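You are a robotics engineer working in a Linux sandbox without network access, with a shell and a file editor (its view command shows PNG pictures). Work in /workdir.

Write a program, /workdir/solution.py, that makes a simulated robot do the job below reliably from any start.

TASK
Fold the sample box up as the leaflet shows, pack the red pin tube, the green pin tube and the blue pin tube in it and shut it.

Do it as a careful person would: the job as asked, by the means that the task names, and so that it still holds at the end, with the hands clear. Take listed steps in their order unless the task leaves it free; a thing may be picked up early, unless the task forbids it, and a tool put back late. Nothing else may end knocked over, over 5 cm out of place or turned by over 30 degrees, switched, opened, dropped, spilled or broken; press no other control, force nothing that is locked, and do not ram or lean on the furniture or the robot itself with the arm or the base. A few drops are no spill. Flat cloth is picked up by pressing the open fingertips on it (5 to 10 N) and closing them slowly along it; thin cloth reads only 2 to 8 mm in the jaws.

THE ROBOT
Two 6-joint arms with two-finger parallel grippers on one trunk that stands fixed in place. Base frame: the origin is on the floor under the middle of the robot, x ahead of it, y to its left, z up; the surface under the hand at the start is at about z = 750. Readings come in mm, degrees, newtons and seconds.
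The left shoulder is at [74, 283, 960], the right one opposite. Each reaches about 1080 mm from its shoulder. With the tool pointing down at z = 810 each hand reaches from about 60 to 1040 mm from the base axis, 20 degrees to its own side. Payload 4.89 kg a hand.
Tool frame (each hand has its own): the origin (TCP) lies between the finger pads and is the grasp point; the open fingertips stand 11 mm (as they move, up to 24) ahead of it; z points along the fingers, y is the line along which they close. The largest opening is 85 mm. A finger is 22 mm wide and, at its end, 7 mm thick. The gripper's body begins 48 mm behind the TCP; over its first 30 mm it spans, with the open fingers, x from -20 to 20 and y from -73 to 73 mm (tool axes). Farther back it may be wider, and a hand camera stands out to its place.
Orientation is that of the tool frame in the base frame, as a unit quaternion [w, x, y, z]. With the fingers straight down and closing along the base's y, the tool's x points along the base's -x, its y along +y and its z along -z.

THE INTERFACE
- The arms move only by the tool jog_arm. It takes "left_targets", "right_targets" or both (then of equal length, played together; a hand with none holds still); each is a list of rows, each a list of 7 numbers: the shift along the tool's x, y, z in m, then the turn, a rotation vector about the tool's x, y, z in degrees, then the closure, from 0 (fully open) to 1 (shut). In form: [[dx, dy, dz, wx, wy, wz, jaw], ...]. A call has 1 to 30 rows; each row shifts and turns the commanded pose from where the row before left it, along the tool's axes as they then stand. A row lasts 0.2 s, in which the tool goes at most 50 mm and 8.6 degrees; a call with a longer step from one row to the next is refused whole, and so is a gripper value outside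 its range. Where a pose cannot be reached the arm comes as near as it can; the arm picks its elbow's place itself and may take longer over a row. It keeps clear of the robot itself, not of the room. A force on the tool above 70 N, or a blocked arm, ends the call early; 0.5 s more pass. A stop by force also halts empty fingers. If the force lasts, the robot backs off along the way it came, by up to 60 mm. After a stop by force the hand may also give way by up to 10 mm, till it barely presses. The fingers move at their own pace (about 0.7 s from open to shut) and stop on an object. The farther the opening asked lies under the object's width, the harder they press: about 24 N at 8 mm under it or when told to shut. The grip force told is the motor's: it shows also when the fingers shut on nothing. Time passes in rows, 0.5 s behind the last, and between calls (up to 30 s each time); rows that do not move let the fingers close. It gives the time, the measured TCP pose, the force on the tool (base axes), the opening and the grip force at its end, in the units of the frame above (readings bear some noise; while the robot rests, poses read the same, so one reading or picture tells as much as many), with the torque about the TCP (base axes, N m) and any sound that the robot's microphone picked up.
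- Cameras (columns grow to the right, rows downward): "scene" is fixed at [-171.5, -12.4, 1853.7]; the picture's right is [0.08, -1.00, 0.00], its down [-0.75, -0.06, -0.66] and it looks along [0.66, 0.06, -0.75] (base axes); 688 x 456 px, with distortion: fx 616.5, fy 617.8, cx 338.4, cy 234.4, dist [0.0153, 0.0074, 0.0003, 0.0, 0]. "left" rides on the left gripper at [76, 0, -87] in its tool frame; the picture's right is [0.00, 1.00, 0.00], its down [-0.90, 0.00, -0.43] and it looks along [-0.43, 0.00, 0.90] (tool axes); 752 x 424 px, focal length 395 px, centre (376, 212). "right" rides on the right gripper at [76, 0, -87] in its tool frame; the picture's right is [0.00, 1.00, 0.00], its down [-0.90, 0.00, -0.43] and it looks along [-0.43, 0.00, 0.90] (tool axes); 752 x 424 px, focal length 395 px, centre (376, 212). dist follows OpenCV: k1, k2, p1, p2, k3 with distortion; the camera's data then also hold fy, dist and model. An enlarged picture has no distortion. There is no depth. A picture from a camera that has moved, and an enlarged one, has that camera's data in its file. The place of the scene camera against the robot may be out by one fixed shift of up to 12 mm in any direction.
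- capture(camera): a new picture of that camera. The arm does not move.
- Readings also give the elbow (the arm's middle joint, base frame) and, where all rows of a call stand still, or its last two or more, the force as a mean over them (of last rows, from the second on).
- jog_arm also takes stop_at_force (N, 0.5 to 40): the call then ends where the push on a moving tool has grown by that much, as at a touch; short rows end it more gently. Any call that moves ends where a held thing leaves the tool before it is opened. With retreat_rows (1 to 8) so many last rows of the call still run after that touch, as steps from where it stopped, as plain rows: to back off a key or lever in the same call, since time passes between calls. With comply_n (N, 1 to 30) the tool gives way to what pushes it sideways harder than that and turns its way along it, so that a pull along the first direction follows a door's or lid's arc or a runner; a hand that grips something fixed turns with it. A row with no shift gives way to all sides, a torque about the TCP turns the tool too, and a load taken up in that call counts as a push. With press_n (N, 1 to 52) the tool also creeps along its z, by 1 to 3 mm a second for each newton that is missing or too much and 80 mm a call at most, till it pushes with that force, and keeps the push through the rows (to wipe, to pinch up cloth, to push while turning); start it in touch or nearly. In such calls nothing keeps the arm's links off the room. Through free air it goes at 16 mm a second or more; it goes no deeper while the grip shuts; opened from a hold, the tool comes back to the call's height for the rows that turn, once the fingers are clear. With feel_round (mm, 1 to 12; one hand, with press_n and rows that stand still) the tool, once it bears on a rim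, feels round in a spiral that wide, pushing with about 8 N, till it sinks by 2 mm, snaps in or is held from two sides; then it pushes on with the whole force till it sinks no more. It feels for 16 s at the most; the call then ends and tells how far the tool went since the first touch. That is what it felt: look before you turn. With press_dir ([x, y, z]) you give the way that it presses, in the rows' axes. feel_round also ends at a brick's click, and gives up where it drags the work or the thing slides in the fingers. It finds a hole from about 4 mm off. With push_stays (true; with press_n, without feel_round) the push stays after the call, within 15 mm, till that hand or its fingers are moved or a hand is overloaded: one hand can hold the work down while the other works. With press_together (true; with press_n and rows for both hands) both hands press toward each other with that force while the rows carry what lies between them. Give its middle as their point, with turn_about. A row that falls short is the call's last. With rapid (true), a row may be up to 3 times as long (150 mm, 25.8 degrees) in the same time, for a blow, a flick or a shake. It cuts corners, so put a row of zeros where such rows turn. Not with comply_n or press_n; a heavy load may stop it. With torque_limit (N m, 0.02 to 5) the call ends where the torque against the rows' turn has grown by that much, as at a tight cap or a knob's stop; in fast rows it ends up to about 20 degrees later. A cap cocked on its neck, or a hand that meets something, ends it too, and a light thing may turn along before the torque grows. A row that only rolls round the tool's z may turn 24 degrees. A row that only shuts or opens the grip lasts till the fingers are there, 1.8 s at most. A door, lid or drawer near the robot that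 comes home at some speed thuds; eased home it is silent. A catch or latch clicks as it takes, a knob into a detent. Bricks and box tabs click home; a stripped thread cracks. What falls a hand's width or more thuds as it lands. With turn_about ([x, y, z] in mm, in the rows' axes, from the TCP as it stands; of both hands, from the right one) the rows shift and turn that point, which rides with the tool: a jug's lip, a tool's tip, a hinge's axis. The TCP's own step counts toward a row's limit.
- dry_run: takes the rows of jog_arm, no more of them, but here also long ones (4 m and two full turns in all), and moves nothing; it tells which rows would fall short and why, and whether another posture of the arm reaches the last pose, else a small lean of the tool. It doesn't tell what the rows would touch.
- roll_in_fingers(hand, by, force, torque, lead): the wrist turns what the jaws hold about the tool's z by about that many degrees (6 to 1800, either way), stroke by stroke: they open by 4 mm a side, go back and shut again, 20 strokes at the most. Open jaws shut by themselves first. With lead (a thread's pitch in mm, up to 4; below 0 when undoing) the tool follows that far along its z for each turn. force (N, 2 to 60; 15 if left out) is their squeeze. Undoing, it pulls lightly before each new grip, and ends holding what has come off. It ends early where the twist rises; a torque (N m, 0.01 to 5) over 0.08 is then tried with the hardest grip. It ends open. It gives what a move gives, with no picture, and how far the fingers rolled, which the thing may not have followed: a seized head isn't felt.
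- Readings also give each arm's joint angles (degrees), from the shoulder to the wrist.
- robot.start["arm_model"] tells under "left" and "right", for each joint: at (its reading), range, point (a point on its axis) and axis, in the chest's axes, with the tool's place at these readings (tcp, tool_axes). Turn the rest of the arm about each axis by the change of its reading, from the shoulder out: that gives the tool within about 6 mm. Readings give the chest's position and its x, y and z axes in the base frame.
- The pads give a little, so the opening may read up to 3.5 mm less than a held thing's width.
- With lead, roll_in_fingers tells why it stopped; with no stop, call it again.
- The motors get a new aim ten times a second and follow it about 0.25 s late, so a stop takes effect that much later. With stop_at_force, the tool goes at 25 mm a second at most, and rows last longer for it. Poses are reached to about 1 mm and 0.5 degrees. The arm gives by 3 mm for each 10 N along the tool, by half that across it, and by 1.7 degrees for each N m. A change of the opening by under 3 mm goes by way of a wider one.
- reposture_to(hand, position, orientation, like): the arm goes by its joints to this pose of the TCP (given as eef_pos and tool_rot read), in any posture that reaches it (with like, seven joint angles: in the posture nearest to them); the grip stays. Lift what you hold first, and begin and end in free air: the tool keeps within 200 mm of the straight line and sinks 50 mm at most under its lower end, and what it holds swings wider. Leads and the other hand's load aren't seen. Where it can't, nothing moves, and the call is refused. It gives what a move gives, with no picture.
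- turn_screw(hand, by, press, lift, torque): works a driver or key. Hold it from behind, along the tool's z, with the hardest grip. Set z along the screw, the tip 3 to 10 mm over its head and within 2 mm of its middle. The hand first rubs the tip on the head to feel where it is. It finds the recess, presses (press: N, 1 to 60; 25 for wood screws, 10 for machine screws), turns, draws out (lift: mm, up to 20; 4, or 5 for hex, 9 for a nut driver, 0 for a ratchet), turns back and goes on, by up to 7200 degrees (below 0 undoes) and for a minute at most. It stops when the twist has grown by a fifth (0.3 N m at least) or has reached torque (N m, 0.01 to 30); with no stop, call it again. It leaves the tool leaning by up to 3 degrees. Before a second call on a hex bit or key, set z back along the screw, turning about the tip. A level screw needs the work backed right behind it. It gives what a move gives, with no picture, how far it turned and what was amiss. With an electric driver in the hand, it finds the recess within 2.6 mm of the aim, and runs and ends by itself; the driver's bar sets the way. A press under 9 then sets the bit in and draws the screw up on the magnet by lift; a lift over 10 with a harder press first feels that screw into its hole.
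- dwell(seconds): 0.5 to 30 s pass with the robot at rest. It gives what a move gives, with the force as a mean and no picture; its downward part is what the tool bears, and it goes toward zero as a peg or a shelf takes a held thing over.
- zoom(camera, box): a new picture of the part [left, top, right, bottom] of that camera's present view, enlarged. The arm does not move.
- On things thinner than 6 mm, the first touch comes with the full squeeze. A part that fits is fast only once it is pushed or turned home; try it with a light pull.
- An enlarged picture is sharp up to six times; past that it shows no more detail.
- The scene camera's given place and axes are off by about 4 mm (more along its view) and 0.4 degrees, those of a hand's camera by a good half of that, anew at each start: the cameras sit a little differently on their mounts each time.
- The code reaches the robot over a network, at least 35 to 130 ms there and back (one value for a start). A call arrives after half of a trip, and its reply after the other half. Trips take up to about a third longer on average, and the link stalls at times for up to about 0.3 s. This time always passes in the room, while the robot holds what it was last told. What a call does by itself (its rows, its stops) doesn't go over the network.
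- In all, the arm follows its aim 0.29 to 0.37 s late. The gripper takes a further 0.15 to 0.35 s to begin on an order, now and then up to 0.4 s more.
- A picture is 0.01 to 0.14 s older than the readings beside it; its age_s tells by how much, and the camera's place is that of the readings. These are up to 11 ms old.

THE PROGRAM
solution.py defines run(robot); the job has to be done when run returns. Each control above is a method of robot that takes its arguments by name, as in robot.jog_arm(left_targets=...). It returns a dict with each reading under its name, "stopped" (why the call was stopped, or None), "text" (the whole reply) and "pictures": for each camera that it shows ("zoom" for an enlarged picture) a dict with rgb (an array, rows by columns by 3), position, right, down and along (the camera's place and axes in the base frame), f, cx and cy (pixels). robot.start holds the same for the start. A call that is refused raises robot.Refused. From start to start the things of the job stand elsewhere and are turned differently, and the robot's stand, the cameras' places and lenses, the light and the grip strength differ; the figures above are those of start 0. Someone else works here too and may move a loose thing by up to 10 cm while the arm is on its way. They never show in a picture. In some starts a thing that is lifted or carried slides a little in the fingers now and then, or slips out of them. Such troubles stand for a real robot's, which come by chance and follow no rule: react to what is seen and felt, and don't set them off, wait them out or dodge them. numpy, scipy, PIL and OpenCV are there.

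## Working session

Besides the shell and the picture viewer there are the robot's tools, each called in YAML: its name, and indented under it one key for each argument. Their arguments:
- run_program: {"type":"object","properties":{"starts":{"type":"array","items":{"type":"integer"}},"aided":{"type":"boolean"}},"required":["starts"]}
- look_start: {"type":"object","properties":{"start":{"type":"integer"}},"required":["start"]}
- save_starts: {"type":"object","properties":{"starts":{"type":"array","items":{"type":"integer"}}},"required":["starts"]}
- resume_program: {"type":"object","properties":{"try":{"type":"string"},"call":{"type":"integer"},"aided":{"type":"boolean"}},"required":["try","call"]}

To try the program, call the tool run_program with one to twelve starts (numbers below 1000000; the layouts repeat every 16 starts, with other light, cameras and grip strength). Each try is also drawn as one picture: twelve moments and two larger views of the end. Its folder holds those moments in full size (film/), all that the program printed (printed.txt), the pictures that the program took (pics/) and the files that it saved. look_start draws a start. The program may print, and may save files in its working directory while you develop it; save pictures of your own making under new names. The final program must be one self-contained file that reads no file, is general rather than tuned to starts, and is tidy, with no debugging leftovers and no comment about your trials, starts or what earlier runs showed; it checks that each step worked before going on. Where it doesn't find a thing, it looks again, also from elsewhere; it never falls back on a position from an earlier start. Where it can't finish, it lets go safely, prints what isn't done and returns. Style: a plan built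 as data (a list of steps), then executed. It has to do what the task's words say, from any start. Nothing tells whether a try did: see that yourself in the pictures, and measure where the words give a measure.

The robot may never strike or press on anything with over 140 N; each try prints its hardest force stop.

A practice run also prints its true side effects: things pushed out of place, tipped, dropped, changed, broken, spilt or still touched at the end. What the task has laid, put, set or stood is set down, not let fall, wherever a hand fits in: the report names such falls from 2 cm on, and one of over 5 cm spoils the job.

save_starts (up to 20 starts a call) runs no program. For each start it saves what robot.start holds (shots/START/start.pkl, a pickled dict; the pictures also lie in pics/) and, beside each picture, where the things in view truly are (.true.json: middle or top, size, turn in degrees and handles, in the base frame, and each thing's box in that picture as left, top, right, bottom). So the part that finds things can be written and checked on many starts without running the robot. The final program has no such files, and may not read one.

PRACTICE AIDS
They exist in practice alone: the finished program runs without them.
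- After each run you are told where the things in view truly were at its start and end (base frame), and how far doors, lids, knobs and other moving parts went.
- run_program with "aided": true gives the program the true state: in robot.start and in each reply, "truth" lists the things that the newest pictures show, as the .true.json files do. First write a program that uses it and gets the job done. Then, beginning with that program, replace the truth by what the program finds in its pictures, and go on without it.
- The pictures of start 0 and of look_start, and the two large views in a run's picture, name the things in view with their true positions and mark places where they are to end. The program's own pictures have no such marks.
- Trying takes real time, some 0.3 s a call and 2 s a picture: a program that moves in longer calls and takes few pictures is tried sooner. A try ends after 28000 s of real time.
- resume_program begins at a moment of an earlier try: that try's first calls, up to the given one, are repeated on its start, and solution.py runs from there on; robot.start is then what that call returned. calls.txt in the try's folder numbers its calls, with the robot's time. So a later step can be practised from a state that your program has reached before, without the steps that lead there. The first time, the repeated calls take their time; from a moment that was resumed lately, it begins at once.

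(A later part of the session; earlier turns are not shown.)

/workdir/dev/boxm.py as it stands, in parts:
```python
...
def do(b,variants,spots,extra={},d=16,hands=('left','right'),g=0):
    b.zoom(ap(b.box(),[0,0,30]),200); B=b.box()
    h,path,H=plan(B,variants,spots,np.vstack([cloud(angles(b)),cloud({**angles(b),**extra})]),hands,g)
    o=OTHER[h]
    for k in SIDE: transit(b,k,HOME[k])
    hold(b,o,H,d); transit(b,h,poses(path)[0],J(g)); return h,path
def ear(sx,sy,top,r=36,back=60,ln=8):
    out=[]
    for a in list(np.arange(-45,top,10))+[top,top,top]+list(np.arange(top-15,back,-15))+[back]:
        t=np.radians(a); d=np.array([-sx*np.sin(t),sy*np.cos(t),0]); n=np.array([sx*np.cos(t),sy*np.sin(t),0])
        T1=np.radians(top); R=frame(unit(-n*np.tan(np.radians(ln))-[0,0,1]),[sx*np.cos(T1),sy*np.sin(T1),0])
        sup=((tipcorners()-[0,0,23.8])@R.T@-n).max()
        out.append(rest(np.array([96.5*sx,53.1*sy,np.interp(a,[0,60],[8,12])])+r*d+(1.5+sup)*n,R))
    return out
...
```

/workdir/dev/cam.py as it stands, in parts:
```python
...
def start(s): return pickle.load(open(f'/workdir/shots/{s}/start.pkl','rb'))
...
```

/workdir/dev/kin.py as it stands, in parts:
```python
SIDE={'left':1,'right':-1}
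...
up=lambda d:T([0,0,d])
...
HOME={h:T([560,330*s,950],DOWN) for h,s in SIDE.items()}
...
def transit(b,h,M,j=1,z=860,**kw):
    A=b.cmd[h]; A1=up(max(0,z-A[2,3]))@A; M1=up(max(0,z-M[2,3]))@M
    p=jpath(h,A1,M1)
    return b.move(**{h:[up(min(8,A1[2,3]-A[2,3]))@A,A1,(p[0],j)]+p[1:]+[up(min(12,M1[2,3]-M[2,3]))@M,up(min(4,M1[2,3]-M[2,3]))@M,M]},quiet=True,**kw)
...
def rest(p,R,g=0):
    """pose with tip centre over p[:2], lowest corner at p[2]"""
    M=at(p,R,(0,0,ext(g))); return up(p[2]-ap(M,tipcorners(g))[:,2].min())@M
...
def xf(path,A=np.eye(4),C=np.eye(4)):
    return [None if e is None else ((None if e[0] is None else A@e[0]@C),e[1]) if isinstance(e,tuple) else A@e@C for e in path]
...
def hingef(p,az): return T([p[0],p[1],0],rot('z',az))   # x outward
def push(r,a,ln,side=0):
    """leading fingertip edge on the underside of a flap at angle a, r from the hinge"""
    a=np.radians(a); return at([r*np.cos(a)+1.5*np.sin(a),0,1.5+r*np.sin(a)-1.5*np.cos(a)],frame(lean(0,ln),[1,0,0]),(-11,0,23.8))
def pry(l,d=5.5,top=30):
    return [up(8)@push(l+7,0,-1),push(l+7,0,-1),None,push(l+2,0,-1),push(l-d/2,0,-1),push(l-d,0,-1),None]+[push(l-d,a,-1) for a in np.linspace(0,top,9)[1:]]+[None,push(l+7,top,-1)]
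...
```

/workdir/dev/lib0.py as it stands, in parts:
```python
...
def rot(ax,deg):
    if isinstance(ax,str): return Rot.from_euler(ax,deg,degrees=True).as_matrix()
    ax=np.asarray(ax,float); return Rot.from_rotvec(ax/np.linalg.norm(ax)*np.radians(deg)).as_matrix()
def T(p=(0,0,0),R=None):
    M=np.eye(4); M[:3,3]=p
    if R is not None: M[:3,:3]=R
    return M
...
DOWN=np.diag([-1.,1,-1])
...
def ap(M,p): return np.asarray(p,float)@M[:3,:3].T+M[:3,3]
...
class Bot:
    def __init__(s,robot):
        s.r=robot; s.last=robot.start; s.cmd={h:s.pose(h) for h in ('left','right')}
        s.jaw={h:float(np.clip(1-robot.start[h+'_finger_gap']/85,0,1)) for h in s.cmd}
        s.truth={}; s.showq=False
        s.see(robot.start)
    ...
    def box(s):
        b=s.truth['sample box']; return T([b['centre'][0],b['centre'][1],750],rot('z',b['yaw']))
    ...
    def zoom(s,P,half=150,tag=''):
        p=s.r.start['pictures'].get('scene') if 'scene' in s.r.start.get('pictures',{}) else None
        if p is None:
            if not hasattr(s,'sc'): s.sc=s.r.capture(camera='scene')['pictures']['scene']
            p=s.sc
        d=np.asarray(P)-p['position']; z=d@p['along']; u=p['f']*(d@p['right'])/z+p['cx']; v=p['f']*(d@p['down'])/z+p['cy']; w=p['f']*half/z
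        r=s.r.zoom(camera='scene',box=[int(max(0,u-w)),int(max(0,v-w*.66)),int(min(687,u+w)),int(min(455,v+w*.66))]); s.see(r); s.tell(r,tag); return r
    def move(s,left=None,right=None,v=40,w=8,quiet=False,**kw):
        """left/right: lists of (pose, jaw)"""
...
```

```bash
cd /workdir; dev/s zoom -6:; tail -1 $(ls -d runs/* | tail -1)/calls.txt
```

```text
  t=5.7 left pos [758.2 124.4 776.5] err [-0.8  -0.6  10.82] 0.2deg F [-7.0, 1.5, 21.5] gap 0.2 21.3 
  t=9.1 left pos [687.7  77.7 776.4] err [ 3.7   2.7  10.72] 0.9deg F [5.8, 5.1, 18.9] gap 0.2 22.4 
  t=10.6 left pos [684.2  75.1 805. ] err [ 0.2   0.1  -0.68] 0.1deg F [-0.2, 0.0, 0.7] gap 0.2 26.5 
 |  | [([704.0, 87.0, 751.0], -41.0, 0)]
plan left (0, 0, (40, 0, 3), 0, 15, 44, 47, 47)
  t=24.5 right pos [738.5  56.8 775.6] err [-0.31  0.06 14.45] 0.4deg F [-10.1, -5.8, 31.0] gap 0.1 26.0 
  t=33.0 left pos [600.7 176.2 809.6] err [-0.03 -0.57  0.99] 0.2deg F [-0.2, -0.2, 0.3] gap 0.2 25.8 
 | left side 16 | [([709.0, 86.0, 751.0], -40.0, 0)]
  t=38.7 left pos [639.6 142.5 794.2] err [-1.77  1.05  2.23] 0.4deg F [-4.2, 3.1, 4.2] gap 0.2 21.7 
 | left back ear -8, left front ear -8, left side 138 | [([709.0, 86.0, 751.0], -40.0, 0)]
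  t=40.7 left pos [610.  168.8 801.1] err [ 0.14 -0.04  1.01] 0.1deg F [0.4, -0.4, -0.7] gap 0.2 25.8 
 | left side 72 | [([709.0, 86.0, 751.0], -40.0, 0)]
 | left side 72 | [([709.0, 86.0, 751.0], -40.0, 0)]
plan right (0, 0, (-40, 0, 3), 120, 15, 63, 35, 50)
  t=56.6 left pos [679.9 119.3 775.5] err [ 0.48  1.55 14.35] 0.4deg F [-8.0, 4.0, 31.4] gap 0.2 21.8 
  t=71.4 right pos [813.   -1.8 809.6] err [-0.82  0.16  0.99] 0.1deg F [0.3, 0.0, 0.1] gap 0.1 25.6 
 | left side 72, right side 17 | [([708.0, 86.0, 751.0], -41.0, 0)]
  t=77.1 right pos [774.1  30.7 794.9] err [ 1.53 -1.95  2.93] 0.5deg F [5.0, -6.9, 4.5] gap 0.1 22.0 
 | left side 72, right back ear -12, right front ear -12, right side 140 | [([708.0, 86.0, 751.0], -41.0, 0)]
  t=79.1 right pos [804.7   6.  801.7] err [0.14 0.18 1.61] 0.3deg F [0.8, -0.8, 0.7] gap 0.1 26.0 
 | left side 72, right side 73 | [([708.0, 86.0, 751.0], -41.0, 0)]
 | left side 72, right side 73 | [([708.0, 86.0, 751.0], -41.0, 0)]
plan right (0, 0, (40, 25, 3), 80, 40, 35, 62, 46)
  t=99.9 left pos [766.9  87.9 773. ] err [ 0.48 -0.31 14.71] 0.5deg F [-8.6, 0.0, 35.2] gap 0.2 25.3 
  t=106.4 right pos [558.9 102.8 784.2] err [-2.33 -0.03  1.09] 0.3deg F [-0.5, 0.5, -0.5] gap 0.1 26.1 
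4 | left side 72, right side 73 | [([709.0, 87.0, 751.0], -41.0, 0)]
  t=108.3 right pos [572.7  78.7 786. ] err [-0.94 -0.74  1.45] 0.3deg F [0.5, 0.2, 0.2] gap 0.1 25.1 
8 | left front ear 27, left side 82, right side 73 | [([709.0, 87.0, 751.0], -41.0, 0)]
  t=110.1 right pos [600.6  69.5 787.2] err [ 0.4  -0.27  0.94] 0.1deg F [-1.2, -1.0, -0.6] gap 0.1 25.4 
12 | left front ear 67, left side 80, right side 73 | [([709.0, 87.0, 751.0], -41.0, 0)]
  t=111.9 right pos [624.9  77.8 787.3] err [-0.31 -0.32  0.28] 0.1deg F [-0.3, -0.3, 0.6] gap 0.1 26.2 
16 | left front ear 102, left side 78, right side 73 | [([709.0, 87.0, 751.0], -41.0, 0)]
  t=113.8 right pos [638.7 101.9 788.2] err [-0.45 -0.46  1.16] 0.5deg F [-1.0, -0.3, -0.2] gap 0.1 26.3 
20 | left front ear 140, left side 71, right side 73 | [([709.0, 87.0, 751.0], -41.0, 0)]
  t=115.8 right pos [635.9  94.4 786.6] err [-1.5  -0.82 -0.51] 0.4deg F [-0.3, -0.7, 0.3] gap 0.1 26.2 
24 | left front ear 130, left side 70, right side 73 | [([709.0, 87.0, 751.0], -41.0, 0)]
  t=118.5 right pos [605.8  69.8 787.6] err [-0.57 -0.08  1.09] 0.3deg F [-0.2, 0.4, -0.2] gap 0.1 26.1 
28 | left front ear 76, left side 69, right side 73 | [([709.0, 87.0, 751.0], -41.0, 0)]
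  t=119.9 right pos [597.1  69.9 787.3] err [-0.19 -0.21  1.16] 0.2deg F [0.4, 0.7, 0.1] gap 0.1 26.2 
32 | left front ear 75, left side 69, right side 73 | [([709.0, 87.0, 751.0], -41.0, 0)]
/workdir/runs/012_start9
52 120.0 s zoom
```

View /workdir/dev/v.png

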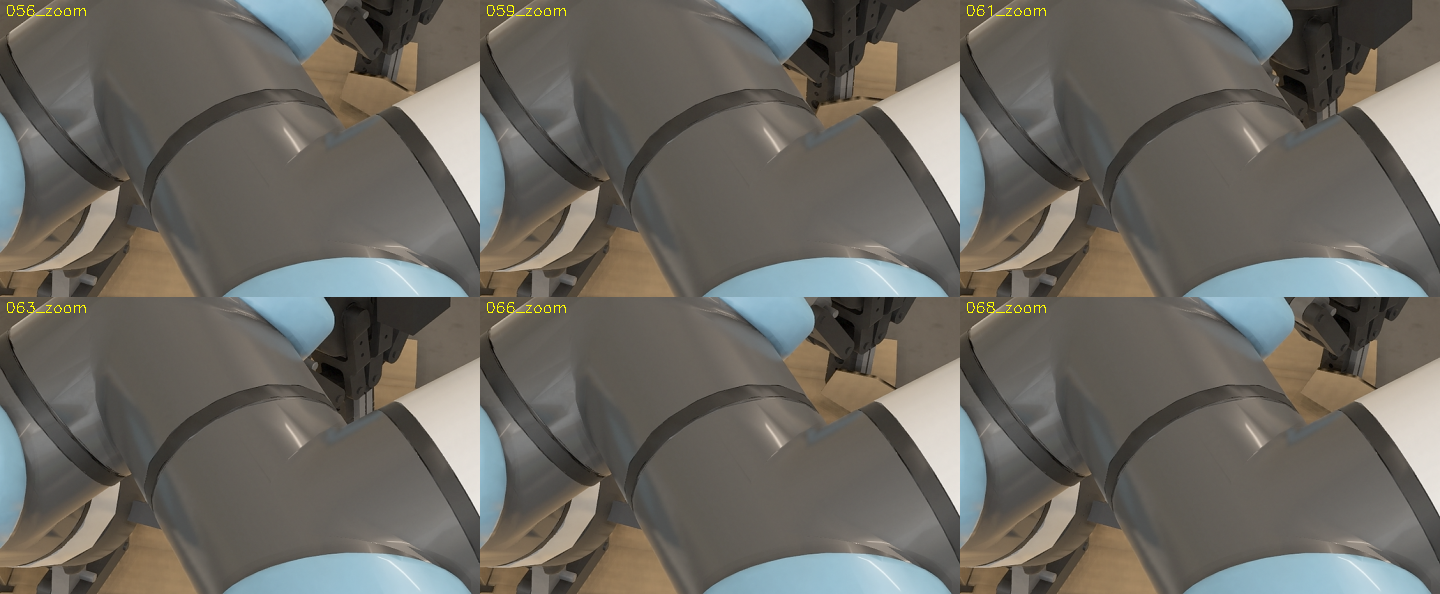

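```bash
cd /workdir; python3 - <<'E'
p='dev/lib0.py'; s=open(p).read()
s=s.replace("s.r=robot; s.last=robot.start;","s.r=robot; s.last=robot.start if 'left_eef_pos' in robot.start else robot.dwell(seconds=0.5);").replace("robot.start[h+'_finger_gap']","s.last[h+'_finger_gap']")
s=s.replace("""f"{t['name'][11:]} {t['now']:.0f}\"""","""f"{''.join(w[0] for w in t['name'][11:].split()).upper()} {t['now']:.0f}\"""")
open(p,'w').write(s)
E
cat > dev/e7.py <<'E'
def main(robot):
    b=Bot(robot); B=b.box()
    G=B@rest([0,0,3],DOWN@rot('z',0),0); transit(b,'left',up(4)@G); b.move(left=[up(-11)@G,None],v=3)
    b.move(left=[T([-75,-50,-11])@G,None],v=8); b.move(left=[up(40)@b.cmd['left']],v=10)
    for sx,nm in ((-1,'left'),(1,'right')):
        top=145 if sx<0 else 175
        p1=pry(37.5,9,50); p2=[push(46,5,8),push(27,12,8)]+[T([-4,0,0])@push(30,t,8 if t<140 else 0) for t in np.arange(15,top+1,10)]+[None,None]; p3=[push(30,t,8) for t in np.arange(140,55,-15)]
        h,p=do(b,[xf(p1+p2+p3,hingef((96.5*sx,0),90-90*sx))],[(-40*sx,0,3),(-40*sx,-25,3)])
        C=ap(b.box(),[0,0,30])
        for i,q in enumerate((p[:len(p1)],p[len(p1):-len(p3)],p[-len(p3):])):
            b.move(**{h:q},v=8); b.zoom(C,150)
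            if i==1 and sx<0: print(robot.dwell(seconds=20)[h+'_force']); b.zoom(C,150)
    for sx in (-1,1):
      for sy in (-1,1):
        h,p=do(b,[ear(sx,sy,155 if sy<0 else 170)],[(-40*sx,0,3),(-40*sx,25,3),(-40*sx,-25,3),(0,-25*sy,3)],d=6)
        n=len(p)-8
        for q in (p[:n],p[n:]): b.move(**{h:q},v=10); b.zoom(C,150)
    for k in SIDE: transit(b,k,HOME[k])
    b.zoom(C,170)
E
cat dev/lib0.py dev/kin.py dev/boxm.py dev/e7.py > solution.py
```

```text
(no output)
```

run_program:
  starts: [9]
  aided: true

```text
start 9: the program ran to its end; ended at 268 s after 81 calls; force stops 0; side effects: none; picture: runs/013_start9/film.png
truly, at the start (base frame, mm): sample box middle [759.0, 125.0, 751.0], turned -41.0 degrees; red pin tube middle [641.0, -198.0, 760.0], turned 42.0 degrees; sample box inside top [760.0, 126.0, 753.0], turned -41.0 degrees; green pin tube middle [420.0, 26.0, 760.0], turned -129.0 degrees; blue pin tube middle [544.0, -150.0, 760.0], turned -153.0 degrees; sample box left front ear middle [622.0, 141.0, 751.0], turned to 0.0 degrees (shut 90.0, open 0.0); sample box left side middle [671.0, 200.0, 751.0], turned to 0.0 degrees (shut 90.0, open 0.0); sample box left back ear middle [720.0, 257.0, 751.0], turned to 0.0 degrees (shut 90.0, open 0.0); sample box wall top middle [696.0, 50.0, 751.0], turned to -0.0 degrees (shut 90.0, open 0.0); sample box inner wall middle [681.0, 33.0, 751.0], turned to 0.0 degrees (shut 90.0, open 0.0); sample box front wall middle [710.0, 67.0, 751.0], turned to -0.0 degrees (shut 90.0, open 0.0); sample box left lid wing middle [776.0, 306.0, 751.0], turned to 0.0 degrees (shut 90.0, open 0.0); sample box back wall middle [809.0, 182.0, 751.0], turned to -0.0 degrees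 (shut 90.0, open 0.0); sample box lid middle [854.0, 236.0, 751.0], turned to -0.0 degrees (shut 90.0, open 0.0); sample box right front ear middle [797.0, -9.0, 751.0], turned to 0.0 degrees (shut 90.0, open 0.0); sample box right side middle [847.0, 50.0, 751.0], turned to 0.0 degrees (shut 90.0, open 0.0)
truly, at the end (base frame, mm): sample box middle [712.0, 88.0, 751.0], turned -41.0 degrees; red pin tube middle [641.0, -198.0, 760.0], turned 42.0 degrees; sample box inside top [713.0, 90.0, 753.0], turned -41.0 degrees; green pin tube middle [420.0, 26.0, 760.0], turned -129.0 degrees; blue pin tube middle [544.0, -150.0, 760.0], turned -153.0 degrees; sample box left side middle [635.0, 154.0, 770.0], turned to 77.5 degrees (shut 90.0, open 0.0); sample box left back ear middle [687.0, 181.0, 775.0], turned to 88.3 degrees (shut 90.0, open 0.0); sample box left lid wing middle [728.0, 270.0, 752.0], turned to 0.1 degrees (shut 90.0, open 0.0); sample box left front ear middle [615.0, 96.0, 775.0], turned to 79.8 degrees (shut 90.0, open 0.0); sample box back wall middle [761.0, 146.0, 752.0], turned to 0.1 degrees (shut 90.0, open 0.0); sample box lid middle [807.0, 199.0, 752.0], turned to -0.1 degrees (shut 90.0, open 0.0); sample box lid flap middle [850.0, 250.0, 752.0], turned to 0.0 degrees (shut 90.0, open 0.0); sample box front wall middle [662.0, 31.0, 752.0], turned to 0.2 degrees (shut 90.0, open 0.0); sample box wall top middle [648.0, 14.0, 752.0], turned to -0.0 degrees (shut 90.0, open 0.0); sample box inner wall middle [633.0, -3.0, 752.0], turned to -0.0 degrees (shut 90.0, open 0.0); sample box right back ear middle [809.0, 76.0, 776.0], turned to 86.9 degrees (shut 90.0, open 0.0)
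truly, parts that move: sample box left front ear turns from 90 (shut) to 0 (open) degrees: 0 at the start, -9.7 to 152.7 on the way, 79.8 at the end; sample box left side turns from 90 (shut) to 0 (open) degrees: 0 at the start, 0 to 138.8 on the way, 77.5 at the end; sample box left back ear turns from 90 (shut) to 0 (open) degrees: 0 at the start, -9.6 to 167.3 on the way, 88.3 at the end; sample box wall top turns from 90 (shut) to 0 (open) degrees: -0 at the start, -0 to -0 on the way, -0 at the end; sample box inner wall turns from 90 (shut) to 0 (open) degrees: 0 at the start, 0 to 0 on the way, -0 at the end; sample box front wall turns from 90 (shut) to 0 (open) degrees: -0 at the start, -0 to 0.2 on the way, 0.2 at the end; sample box left lid wing turns from 90 (shut) to 0 (open) degrees: 0 at the start, 0 to 0.1 on the way, 0.1 at the end; sample box back wall turns from 90 (shut) to 0 (open) degrees: -0 at the start, -0 to 0.3 on the way, 0.1 at the end
```

```bash
cd /workdir; dev/s zoom -1:; tail -1 $(ls -d runs/* | tail -1)/calls.txt
```

```text
  t=5.7 left pos [758.2 124.4 776.5] err [-0.8  -0.6  10.82] 0.2deg F [-7.0, 1.5, 21.5] gap 0.2 21.3 
  t=9.1 left pos [687.3  77.5 776.5] err [ 3.3   2.5  10.82] 0.8deg F [5.0, 4.3, 18.5] gap 0.2 22.4 
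  t=10.7 left pos [684.   75.5 805. ] err [ 0.    0.5  -0.68] 0.1deg F [-0.2, 0.0, 0.7] gap 0.2 26.5 
 |  | [([706.0, 89.0, 751.0], -41.0, 0)]
plan left (0, 0, (40, 0, 3), 0, 15, 43, 47, 47)
  t=24.5 right pos [740.4  59.3 775.6] err [-0.41  0.56 14.45] 0.3deg F [-10.5, -4.2, 29.7] gap 0.1 26.0 
  t=33.0 left pos [602.7 178.1 808.9] err [-0.03 -0.67  0.29] 0.2deg F [0.3, -0.2, -0.2] gap 0.2 25.8 
 | LS 16 | [([711.0, 88.0, 751.0], -40.0, 0)]
  t=38.6 left pos [643.5 142.3 795.2] err [-2.28  0.96  1.46] 0.3deg F [-5.4, 5.0, 4.0] gap 0.2 22.2 
 | LBE -8, LFE -8, LS 138 | [([711.0, 88.0, 751.0], -40.0, 0)]
[-3.5, 3.4, 3.0]
 | LBE -10, LFE -10, LS 139 | [([712.0, 88.0, 751.0], -40.0, 0)]
  t=61.5 left pos [611.2 171.  800.9] err [-0.66  0.16  0.81] 0.1deg F [-0.8, 0.2, 0.3] gap 0.2 25.5 
 | LS 83 | [([712.0, 88.0, 751.0], -40.0, 0)]
 | LS 83 | [([712.0, 88.0, 751.0], -40.0, 0)]
plan right (0, 0, (-40, 0, 3), 120, 27, 51, 33, 39)
  t=77.5 left pos [683.6 126.3 774.4] err [ 0.37  2.   14.07] 0.7deg F [-8.2, 2.0, 32.1] gap 0.2 25.7 
  t=92.3 right pos [816.4   0.2 809.7] err [-0.42  0.16  1.09] 0.3deg F [-0.8, 0.4, -0.7] gap 0.1 25.5 
 | LS 83, RS 17 | [([711.0, 88.0, 751.0], -41.0, 0)]
  t=98.6 right pos [772.2  37.3 791.8] err [ 3.71 -3.3  12.39] 0.5deg F [5.3, -7.7, 18.3] gap 0.1 22.2 
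 | LS 83, RBE -43, RFE -43, RS 151 | [([711.0, 89.0, 751.0], -41.0, 0)]
  t=101.0 right pos [806.4   6.6 800.7] err [-1.16 -1.22  0.61] 0.2deg F [0.3, -0.9, -0.8] gap 0.1 25.7 
 | LS 83, RBE -28, RFE -28, RS 79 | [([711.0, 89.0, 751.0], -41.0, 0)]
 | LS 83, RBE -28, RFE -28, RS 79 | [([711.0, 89.0, 751.0], -41.0, 0)]
plan right (0, 0, (40, 0, 3), 80, 40, 38, 61, 41)
  t=123.6 left pos [753.5  73.3 773.2] err [0.48 0.96 4.91] 0.3deg F [-3.5, 0.1, 12.4] gap 0.2 25.7 
  t=137.1 right pos [643.2 111.7 786.5] err [ 0.6  -0.86 -0.48] 0.4deg F [0.9, 0.7, 0.1] gap 0.1 26.1 
 | LFE 153, LS 81, RBE -28, RFE -28, RS 79 | [([711.0, 89.0, 751.0], -41.0, 0)]
  t=140.4 right pos [599.3  72.5 785.9] err [-0.46 -0.43 -0.36] 0.2deg F [-1.2, 0.2, -1.2] gap 0.1 25.8 
 | LFE 80, LS 79, RBE -28, RFE -28, RS 79 | [([711.0, 89.0, 751.0], -41.0, 0)]
 | LFE 80, LS 79, RBE -28, RFE -28, RS 79 | [([711.0, 89.0, 751.0], -41.0, 0)]
plan left (0, 1, (40, -25, 3), 280, 27, 49, 56, 39)
  t=167.1 right pos [719.5  34.8 775.3] err [0.25 0.13 4.97] 0.2deg F [-3.0, -1.1, 8.0] gap 0.1 25.4 
  t=175.9 left pos [667.3 153.7 787.2] err [-0.6   0.25  0.22] 0.1deg F [0.3, 0.3, 0.0] gap 0.2 25.7 
 | LBE 167, LFE 80, LS 78, RBE -28, RFE -28, RS 79 | [([712.0, 89.0, 751.0], -41.0, 0)]
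  t=179.4 left pos [711.6 202.4 786.2] err [-0.04 -0.06 -0.41] 0.2deg F [0.1, -0.1, 0.3] gap 0.2 25.2 
 | LBE 88, LFE 80, LS 78, RFE -28, RS 79 | [([712.0, 89.0, 751.0], -41.0, 0)]
 | LBE 88, LFE 80, LS 78, RFE -28, RS 79 | [([712.0, 89.0, 751.0], -41.0, 0)]
plan right (0, 1, (-40, 25, 3), 200, 15, 63, 27, 20)
  t=200.4 left pos [693.  137.5 776.1] err [0.51 1.19 4.95] 0.2deg F [-1.5, 2.6, 7.9] gap 0.2 26.7 
  t=211.7 right pos [743.9  26.2 786.4] err [-0.95  1.66 -0.58] 0.3deg F [-0.5, 0.1, -0.2] gap 0.1 25.9 
 | LBE 88, LFE 80, LS 78, RBE -28, RFE 150, RS 78 | [([712.0, 88.0, 751.0], -41.0, 0)]
  t=215.0 right pos [712.2 -22.6 787.3] err [0.63 0.79 1.04] 0.3deg F [0.3, -0.5, 0.1] gap 0.1 25.2 
 | LBE 88, LFE 80, LS 78, RFE 78, RS 78 | [([712.0, 88.0, 751.0], -41.0, 0)]
 | LBE 88, LFE 80, LS 78, RFE 78, RS 78 | [([712.0, 88.0, 751.0], -41.0, 0)]
plan left (0, 0, (0, -25, 3), 240, 40, 60, 13, 26)
  t=241.3 right pos [680.8  64.8 773.4] err [-0.4   0.62  5.11] 0.5deg F [-0.5, 0.1, 6.2] gap 0.1 25.7 
  t=251.6 left pos [782.4  55.5 788.1] err [0.57 1.21 1.12] 0.2deg F [-0.5, 1.0, 0.2] gap 0.2 25.7 
 | LBE 88, LFE 80, LS 78, RBE 165, RFE 78, RS 71 | [([712.0, 88.0, 751.0], -41.0, 0)]
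  t=255.1 left pos [824.  105.  787.4] err [-0.27  0.57  0.79] 0.2deg F [0.2, 0.2, -0.2] gap 0.2 25.8 
 | LFE 80, LS 78, RBE 87, RFE 78, RS 71 | [([712.0, 88.0, 751.0], -41.0, 0)]
 | LBE 88, LFE 80, LS 78, RBE 87 | [([712.0, 88.0, 751.0], -41.0, 0)]
/workdir/runs/013_start9
81 267.5 s zoom
```

View /workdir/dev/v.png

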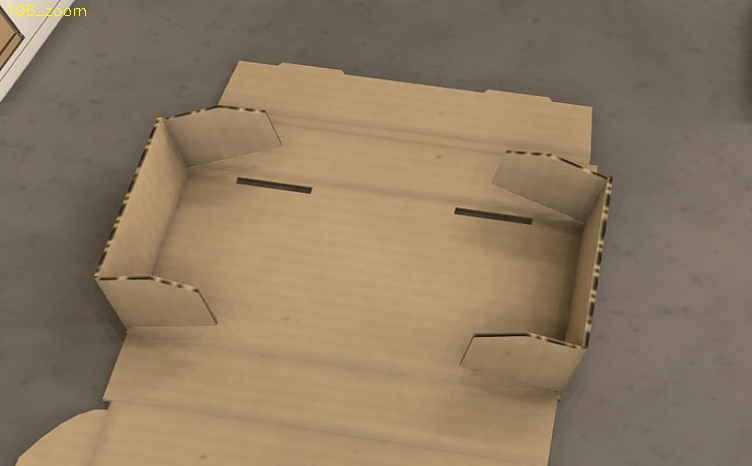

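```bash
cd /workdir && ls -la . dev runs && cat dev/lib0.py
```

```text
.:
total 52
drwxr-xr-x  7 agent agent  4096 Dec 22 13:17 .
drwxr-xr-x 22 root  root   4096 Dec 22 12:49 ..
drwxr-xr-x  2 agent agent  4096 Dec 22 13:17 dev
drwxr-xr-x  2 agent agent  4096 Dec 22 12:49 pics
drwxr-xr-x 14 agent agent  4096 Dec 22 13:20 runs
drwxr-xr-x 18 agent agent  4096 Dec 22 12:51 shots
-rw-r--r--  1 agent agent 17834 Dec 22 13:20 solution.py
drwxr-xr-x  3 agent agent  4096 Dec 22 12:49 start0

dev:
total 7948
drwxr-xr-x 2 agent agent    4096 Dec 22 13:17 .
drwxr-xr-x 7 agent agent    4096 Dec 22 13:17 ..
-rw-r--r-- 1 agent agent    5318 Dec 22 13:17 boxm.py
-rw-r--r-- 1 agent agent    1022 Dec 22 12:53 cam.py
-rw-r--r-- 1 agent agent    1090 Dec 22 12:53 e1.py
-rw-r--r-- 1 agent agent    1211 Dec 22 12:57 e2.py
-rw-r--r-- 1 agent agent    1017 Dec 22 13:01 e3.py
-rw-r--r-- 1 agent agent    1190 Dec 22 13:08 e4.py
-rw-r--r-- 1 agent agent     648 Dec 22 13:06 e5.py
-rw-r--r-- 1 agent agent    1475 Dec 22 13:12 e6.py
-rw-r--r-- 1 agent agent    1149 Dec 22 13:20 e7.py
-rw-r--r-- 1 agent agent    6626 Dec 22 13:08 kin.py
-rw-r--r-- 1 agent agent    4741 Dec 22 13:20 lib0.py
-rwxr-xr-x 1 agent agent     114 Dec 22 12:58 s
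-rw-r--r-- 1 agent agent 1627230 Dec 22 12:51 sc0.png
-rw-r--r-- 1 agent agent 1623853 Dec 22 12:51 sc1.png
-rw-r--r-- 1 agent agent 1631013 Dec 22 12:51 sc2.png
-rw-r--r-- 1 agent agent 1557723 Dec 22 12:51 sc3.png
-rw-r--r-- 1 agent agent     823 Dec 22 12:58 show.py
-rw-r--r-- 1 agent agent    1112 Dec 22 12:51 tr.py
-rw-r--r-- 1 agent agent  331407 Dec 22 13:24 v.png
-rw-r--r-- 1 agent agent 1274054 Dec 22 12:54 w.png

runs:
total 56
drwxr-xr-x 14 agent agent 4096 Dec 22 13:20 .
drwxr-xr-x  7 agent agent 4096 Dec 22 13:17 ..
drwxr-xr-x  4 agent agent 4096 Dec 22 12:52 002_start9
drwxr-xr-x  4 agent agent 4096 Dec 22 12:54 003_start9
drwxr-xr-x  4 agent agent 4096 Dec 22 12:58 004_start9
drwxr-xr-x  4 agent agent 4096 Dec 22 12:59 005_start9
drwxr-xr-x  4 agent agent 4096 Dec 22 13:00 006_start9
drwxr-xr-x  4 agent agent 4096 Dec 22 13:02 007_start9
drwxr-xr-x  4 agent agent 4096 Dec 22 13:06 008_start9
drwxr-xr-x  4 agent agent 4096 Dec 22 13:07 009_start9
drwxr-xr-x  4 agent agent 4096 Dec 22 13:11 010_start9
drwxr-xr-x  4 agent agent 4096 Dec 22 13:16 011_start9
drwxr-xr-x  4 agent agent 4096 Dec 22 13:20 012_start9
drwxr-xr-x  4 agent agent 4096 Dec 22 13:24 013_start9
import numpy as np, cv2, pickle
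from scipy.spatial.transform import Rotation as Rot
np.set_printoptions(precision=2, suppress=True, linewidth=200)
def rot(ax,deg):
    if isinstance(ax,str): return Rot.from_euler(ax,deg,degrees=True).as_matrix()
    ax=np.asarray(ax,float); return Rot.from_rotvec(ax/np.linalg.norm(ax)*np.radians(deg)).as_matrix()
def T(p=(0,0,0),R=None):
    M=np.eye(4); M[:3,3]=p
    if R is not None: M[:3,:3]=R
    return M
inv=np.linalg.inv
DOWN=np.diag([-1.,1,-1])
def unit(v): v=np.asarray(v,float); return v/np.linalg.norm(v)
def ap(M,p): return np.asarray(p,float)@M[:3,:3].T+M[:3,3]
def about(p,ax,deg):
    R=rot(ax,deg); p=np.asarray(p,float); return T(p-R@p,R)
class Bot:
    def __init__(s,robot):
        s.r=robot; s.last=robot.start if 'left_eef_pos' in robot.start else robot.dwell(seconds=0.5); s.cmd={h:s.pose(h) for h in ('left','right')}
        s.jaw={h:float(np.clip(1-s.last[h+'_finger_gap']/85,0,1)) for h in s.cmd}
        s.truth={}; s.showq=False
        s.see(robot.start)
    def see(s,r):
        for t in r.get('truth') or []: s.truth[t['name'].replace('sample box ','')]=dict(t,at=r.get('time'))
    def pose(s,h):
        return T(s.last[h+'_eef_pos'],Rot.from_quat(s.last[h+'_tool_rot'],scalar_first=True).as_matrix())
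    def box(s):
        b=s.truth['sample box']; return T([b['centre'][0],b['centre'][1],750],rot('z',b['yaw']))
    def snap(s,cam='scene',tag=''):
        r=s.r.capture(camera=cam); s.see(r); s.tell(r,tag); return r
    def tell(s,r,tag):
        print(tag,'|',', '.join(f"{''.join(w[0] for w in t['name'][11:].split()).upper()} {t['now']:.0f}" for t in sorted(r.get('truth') or [],key=lambda t:t['name']) if 'now' in t and abs(t['now'])>1.5),'|',[(t['centre'],t['yaw'],t['tilt']) for t in r.get('truth') or [] if t['name']=='sample box'])
    def zoom(s,P,half=150,tag=''):
        p=s.r.start['pictures'].get('scene') if 'scene' in s.r.start.get('pictures',{}) else None
        if p is None:
            if not hasattr(s,'sc'): s.sc=s.r.capture(camera='scene')['pictures']['scene']
            p=s.sc
        d=np.asarray(P)-p['position']; z=d@p['along']; u=p['f']*(d@p['right'])/z+p['cx']; v=p['f']*(d@p['down'])/z+p['cy']; w=p['f']*half/z
        r=s.r.zoom(camera='scene',box=[int(max(0,u-w)),int(max(0,v-w*.66)),int(min(687,u+w)),int(min(455,v+w*.66))]); s.see(r); s.tell(r,tag); return r
    def move(s,left=None,right=None,v=40,w=8,quiet=False,**kw):
        """left/right: lists of (pose, jaw)"""
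        paths={h:p for h,p in (('left',left),('right',right)) if p}
        n=max(len(p) for p in paths.values())
        cur={h:(s.cmd[h],s.jaw[h]) for h in paths}; seq={h:[] for h in paths}
        for i in range(n):
            k=1; tg={}
            for h,p in paths.items():
                e=p[min(i,len(p)-1)]
                M,j=e if isinstance(e,tuple) else (e,None)
                if M is None: M=cur[h][0]
                if j is None: j=cur[h][1]
                rv=Rot.from_matrix(cur[h][0][:3,:3].T@M[:3,:3]).as_rotvec()
                k=max(k,int(np.ceil(np.linalg.norm(M[:3,3]-cur[h][0][:3,3])/v)),int(np.ceil(np.degrees(np.linalg.norm(rv))/w)))
                tg[h]=(M,j,rv)
            for h,(M,j,rv) in tg.items():
                A,j0=cur[h]
                for m in range(1,k+1):
                    f=m/k; seq[h].append((T(A[:3,3]*(1-f)+M[:3,3]*f,A[:3,:3]@Rot.from_rotvec(rv*f).as_matrix()),j0+(j-j0)*f))
                cur[h]=(M,j)
        N=len(next(iter(seq.values())))
        for a in range(0,N,30):
            args={}
            for h in seq:
                A=s.cmd[h]; rows=[]
                for M,j in seq[h][a:a+30]:
                    D=inv(A)@M; rows.append([*(D[:3,3]/1000).tolist(),*np.degrees(Rot.from_matrix(D[:3,:3]).as_rotvec()).tolist(),float(np.clip(j,0,1))]); A=M
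                s.cmd[h]=A; s.jaw[h]=j; args[h+'_targets']=rows
            r=s.r.jog_arm(**args,**kw); s.last=r; s.see(r)
            if not quiet or r['stopped']:
                for h in seq:
                    P=s.pose(h)
                    print(f"  t={r['time']:.1f}",h,'pos',P[:3,3],'err',P[:3,3]-s.cmd[h][:3,3],'%.1fdeg'%np.degrees(Rot.from_matrix(P[:3,:3].T@s.cmd[h][:3,:3]).magnitude()),'F',r[h+'_force'],'gap',r[h+'_finger_gap'],r[h+'_finger_force'],(r['stopped'] or '')[:75])
                    if s.showq: print('     q',r[h+'_joint angles'],ik(h,P))
            extra=[l for l in r['text'].split('\n') if not l.startswith(('left_','right_','time','chest','stopped in','stops so')) and 'joints allow' not in l]
            if extra: print('   >>',extra)
            if r['stopped'] or 'press_n' in kw or 'comply_n' in kw:
                for h in seq: s.cmd[h]=s.pose(h)
                if r['stopped']: break
        return r
```

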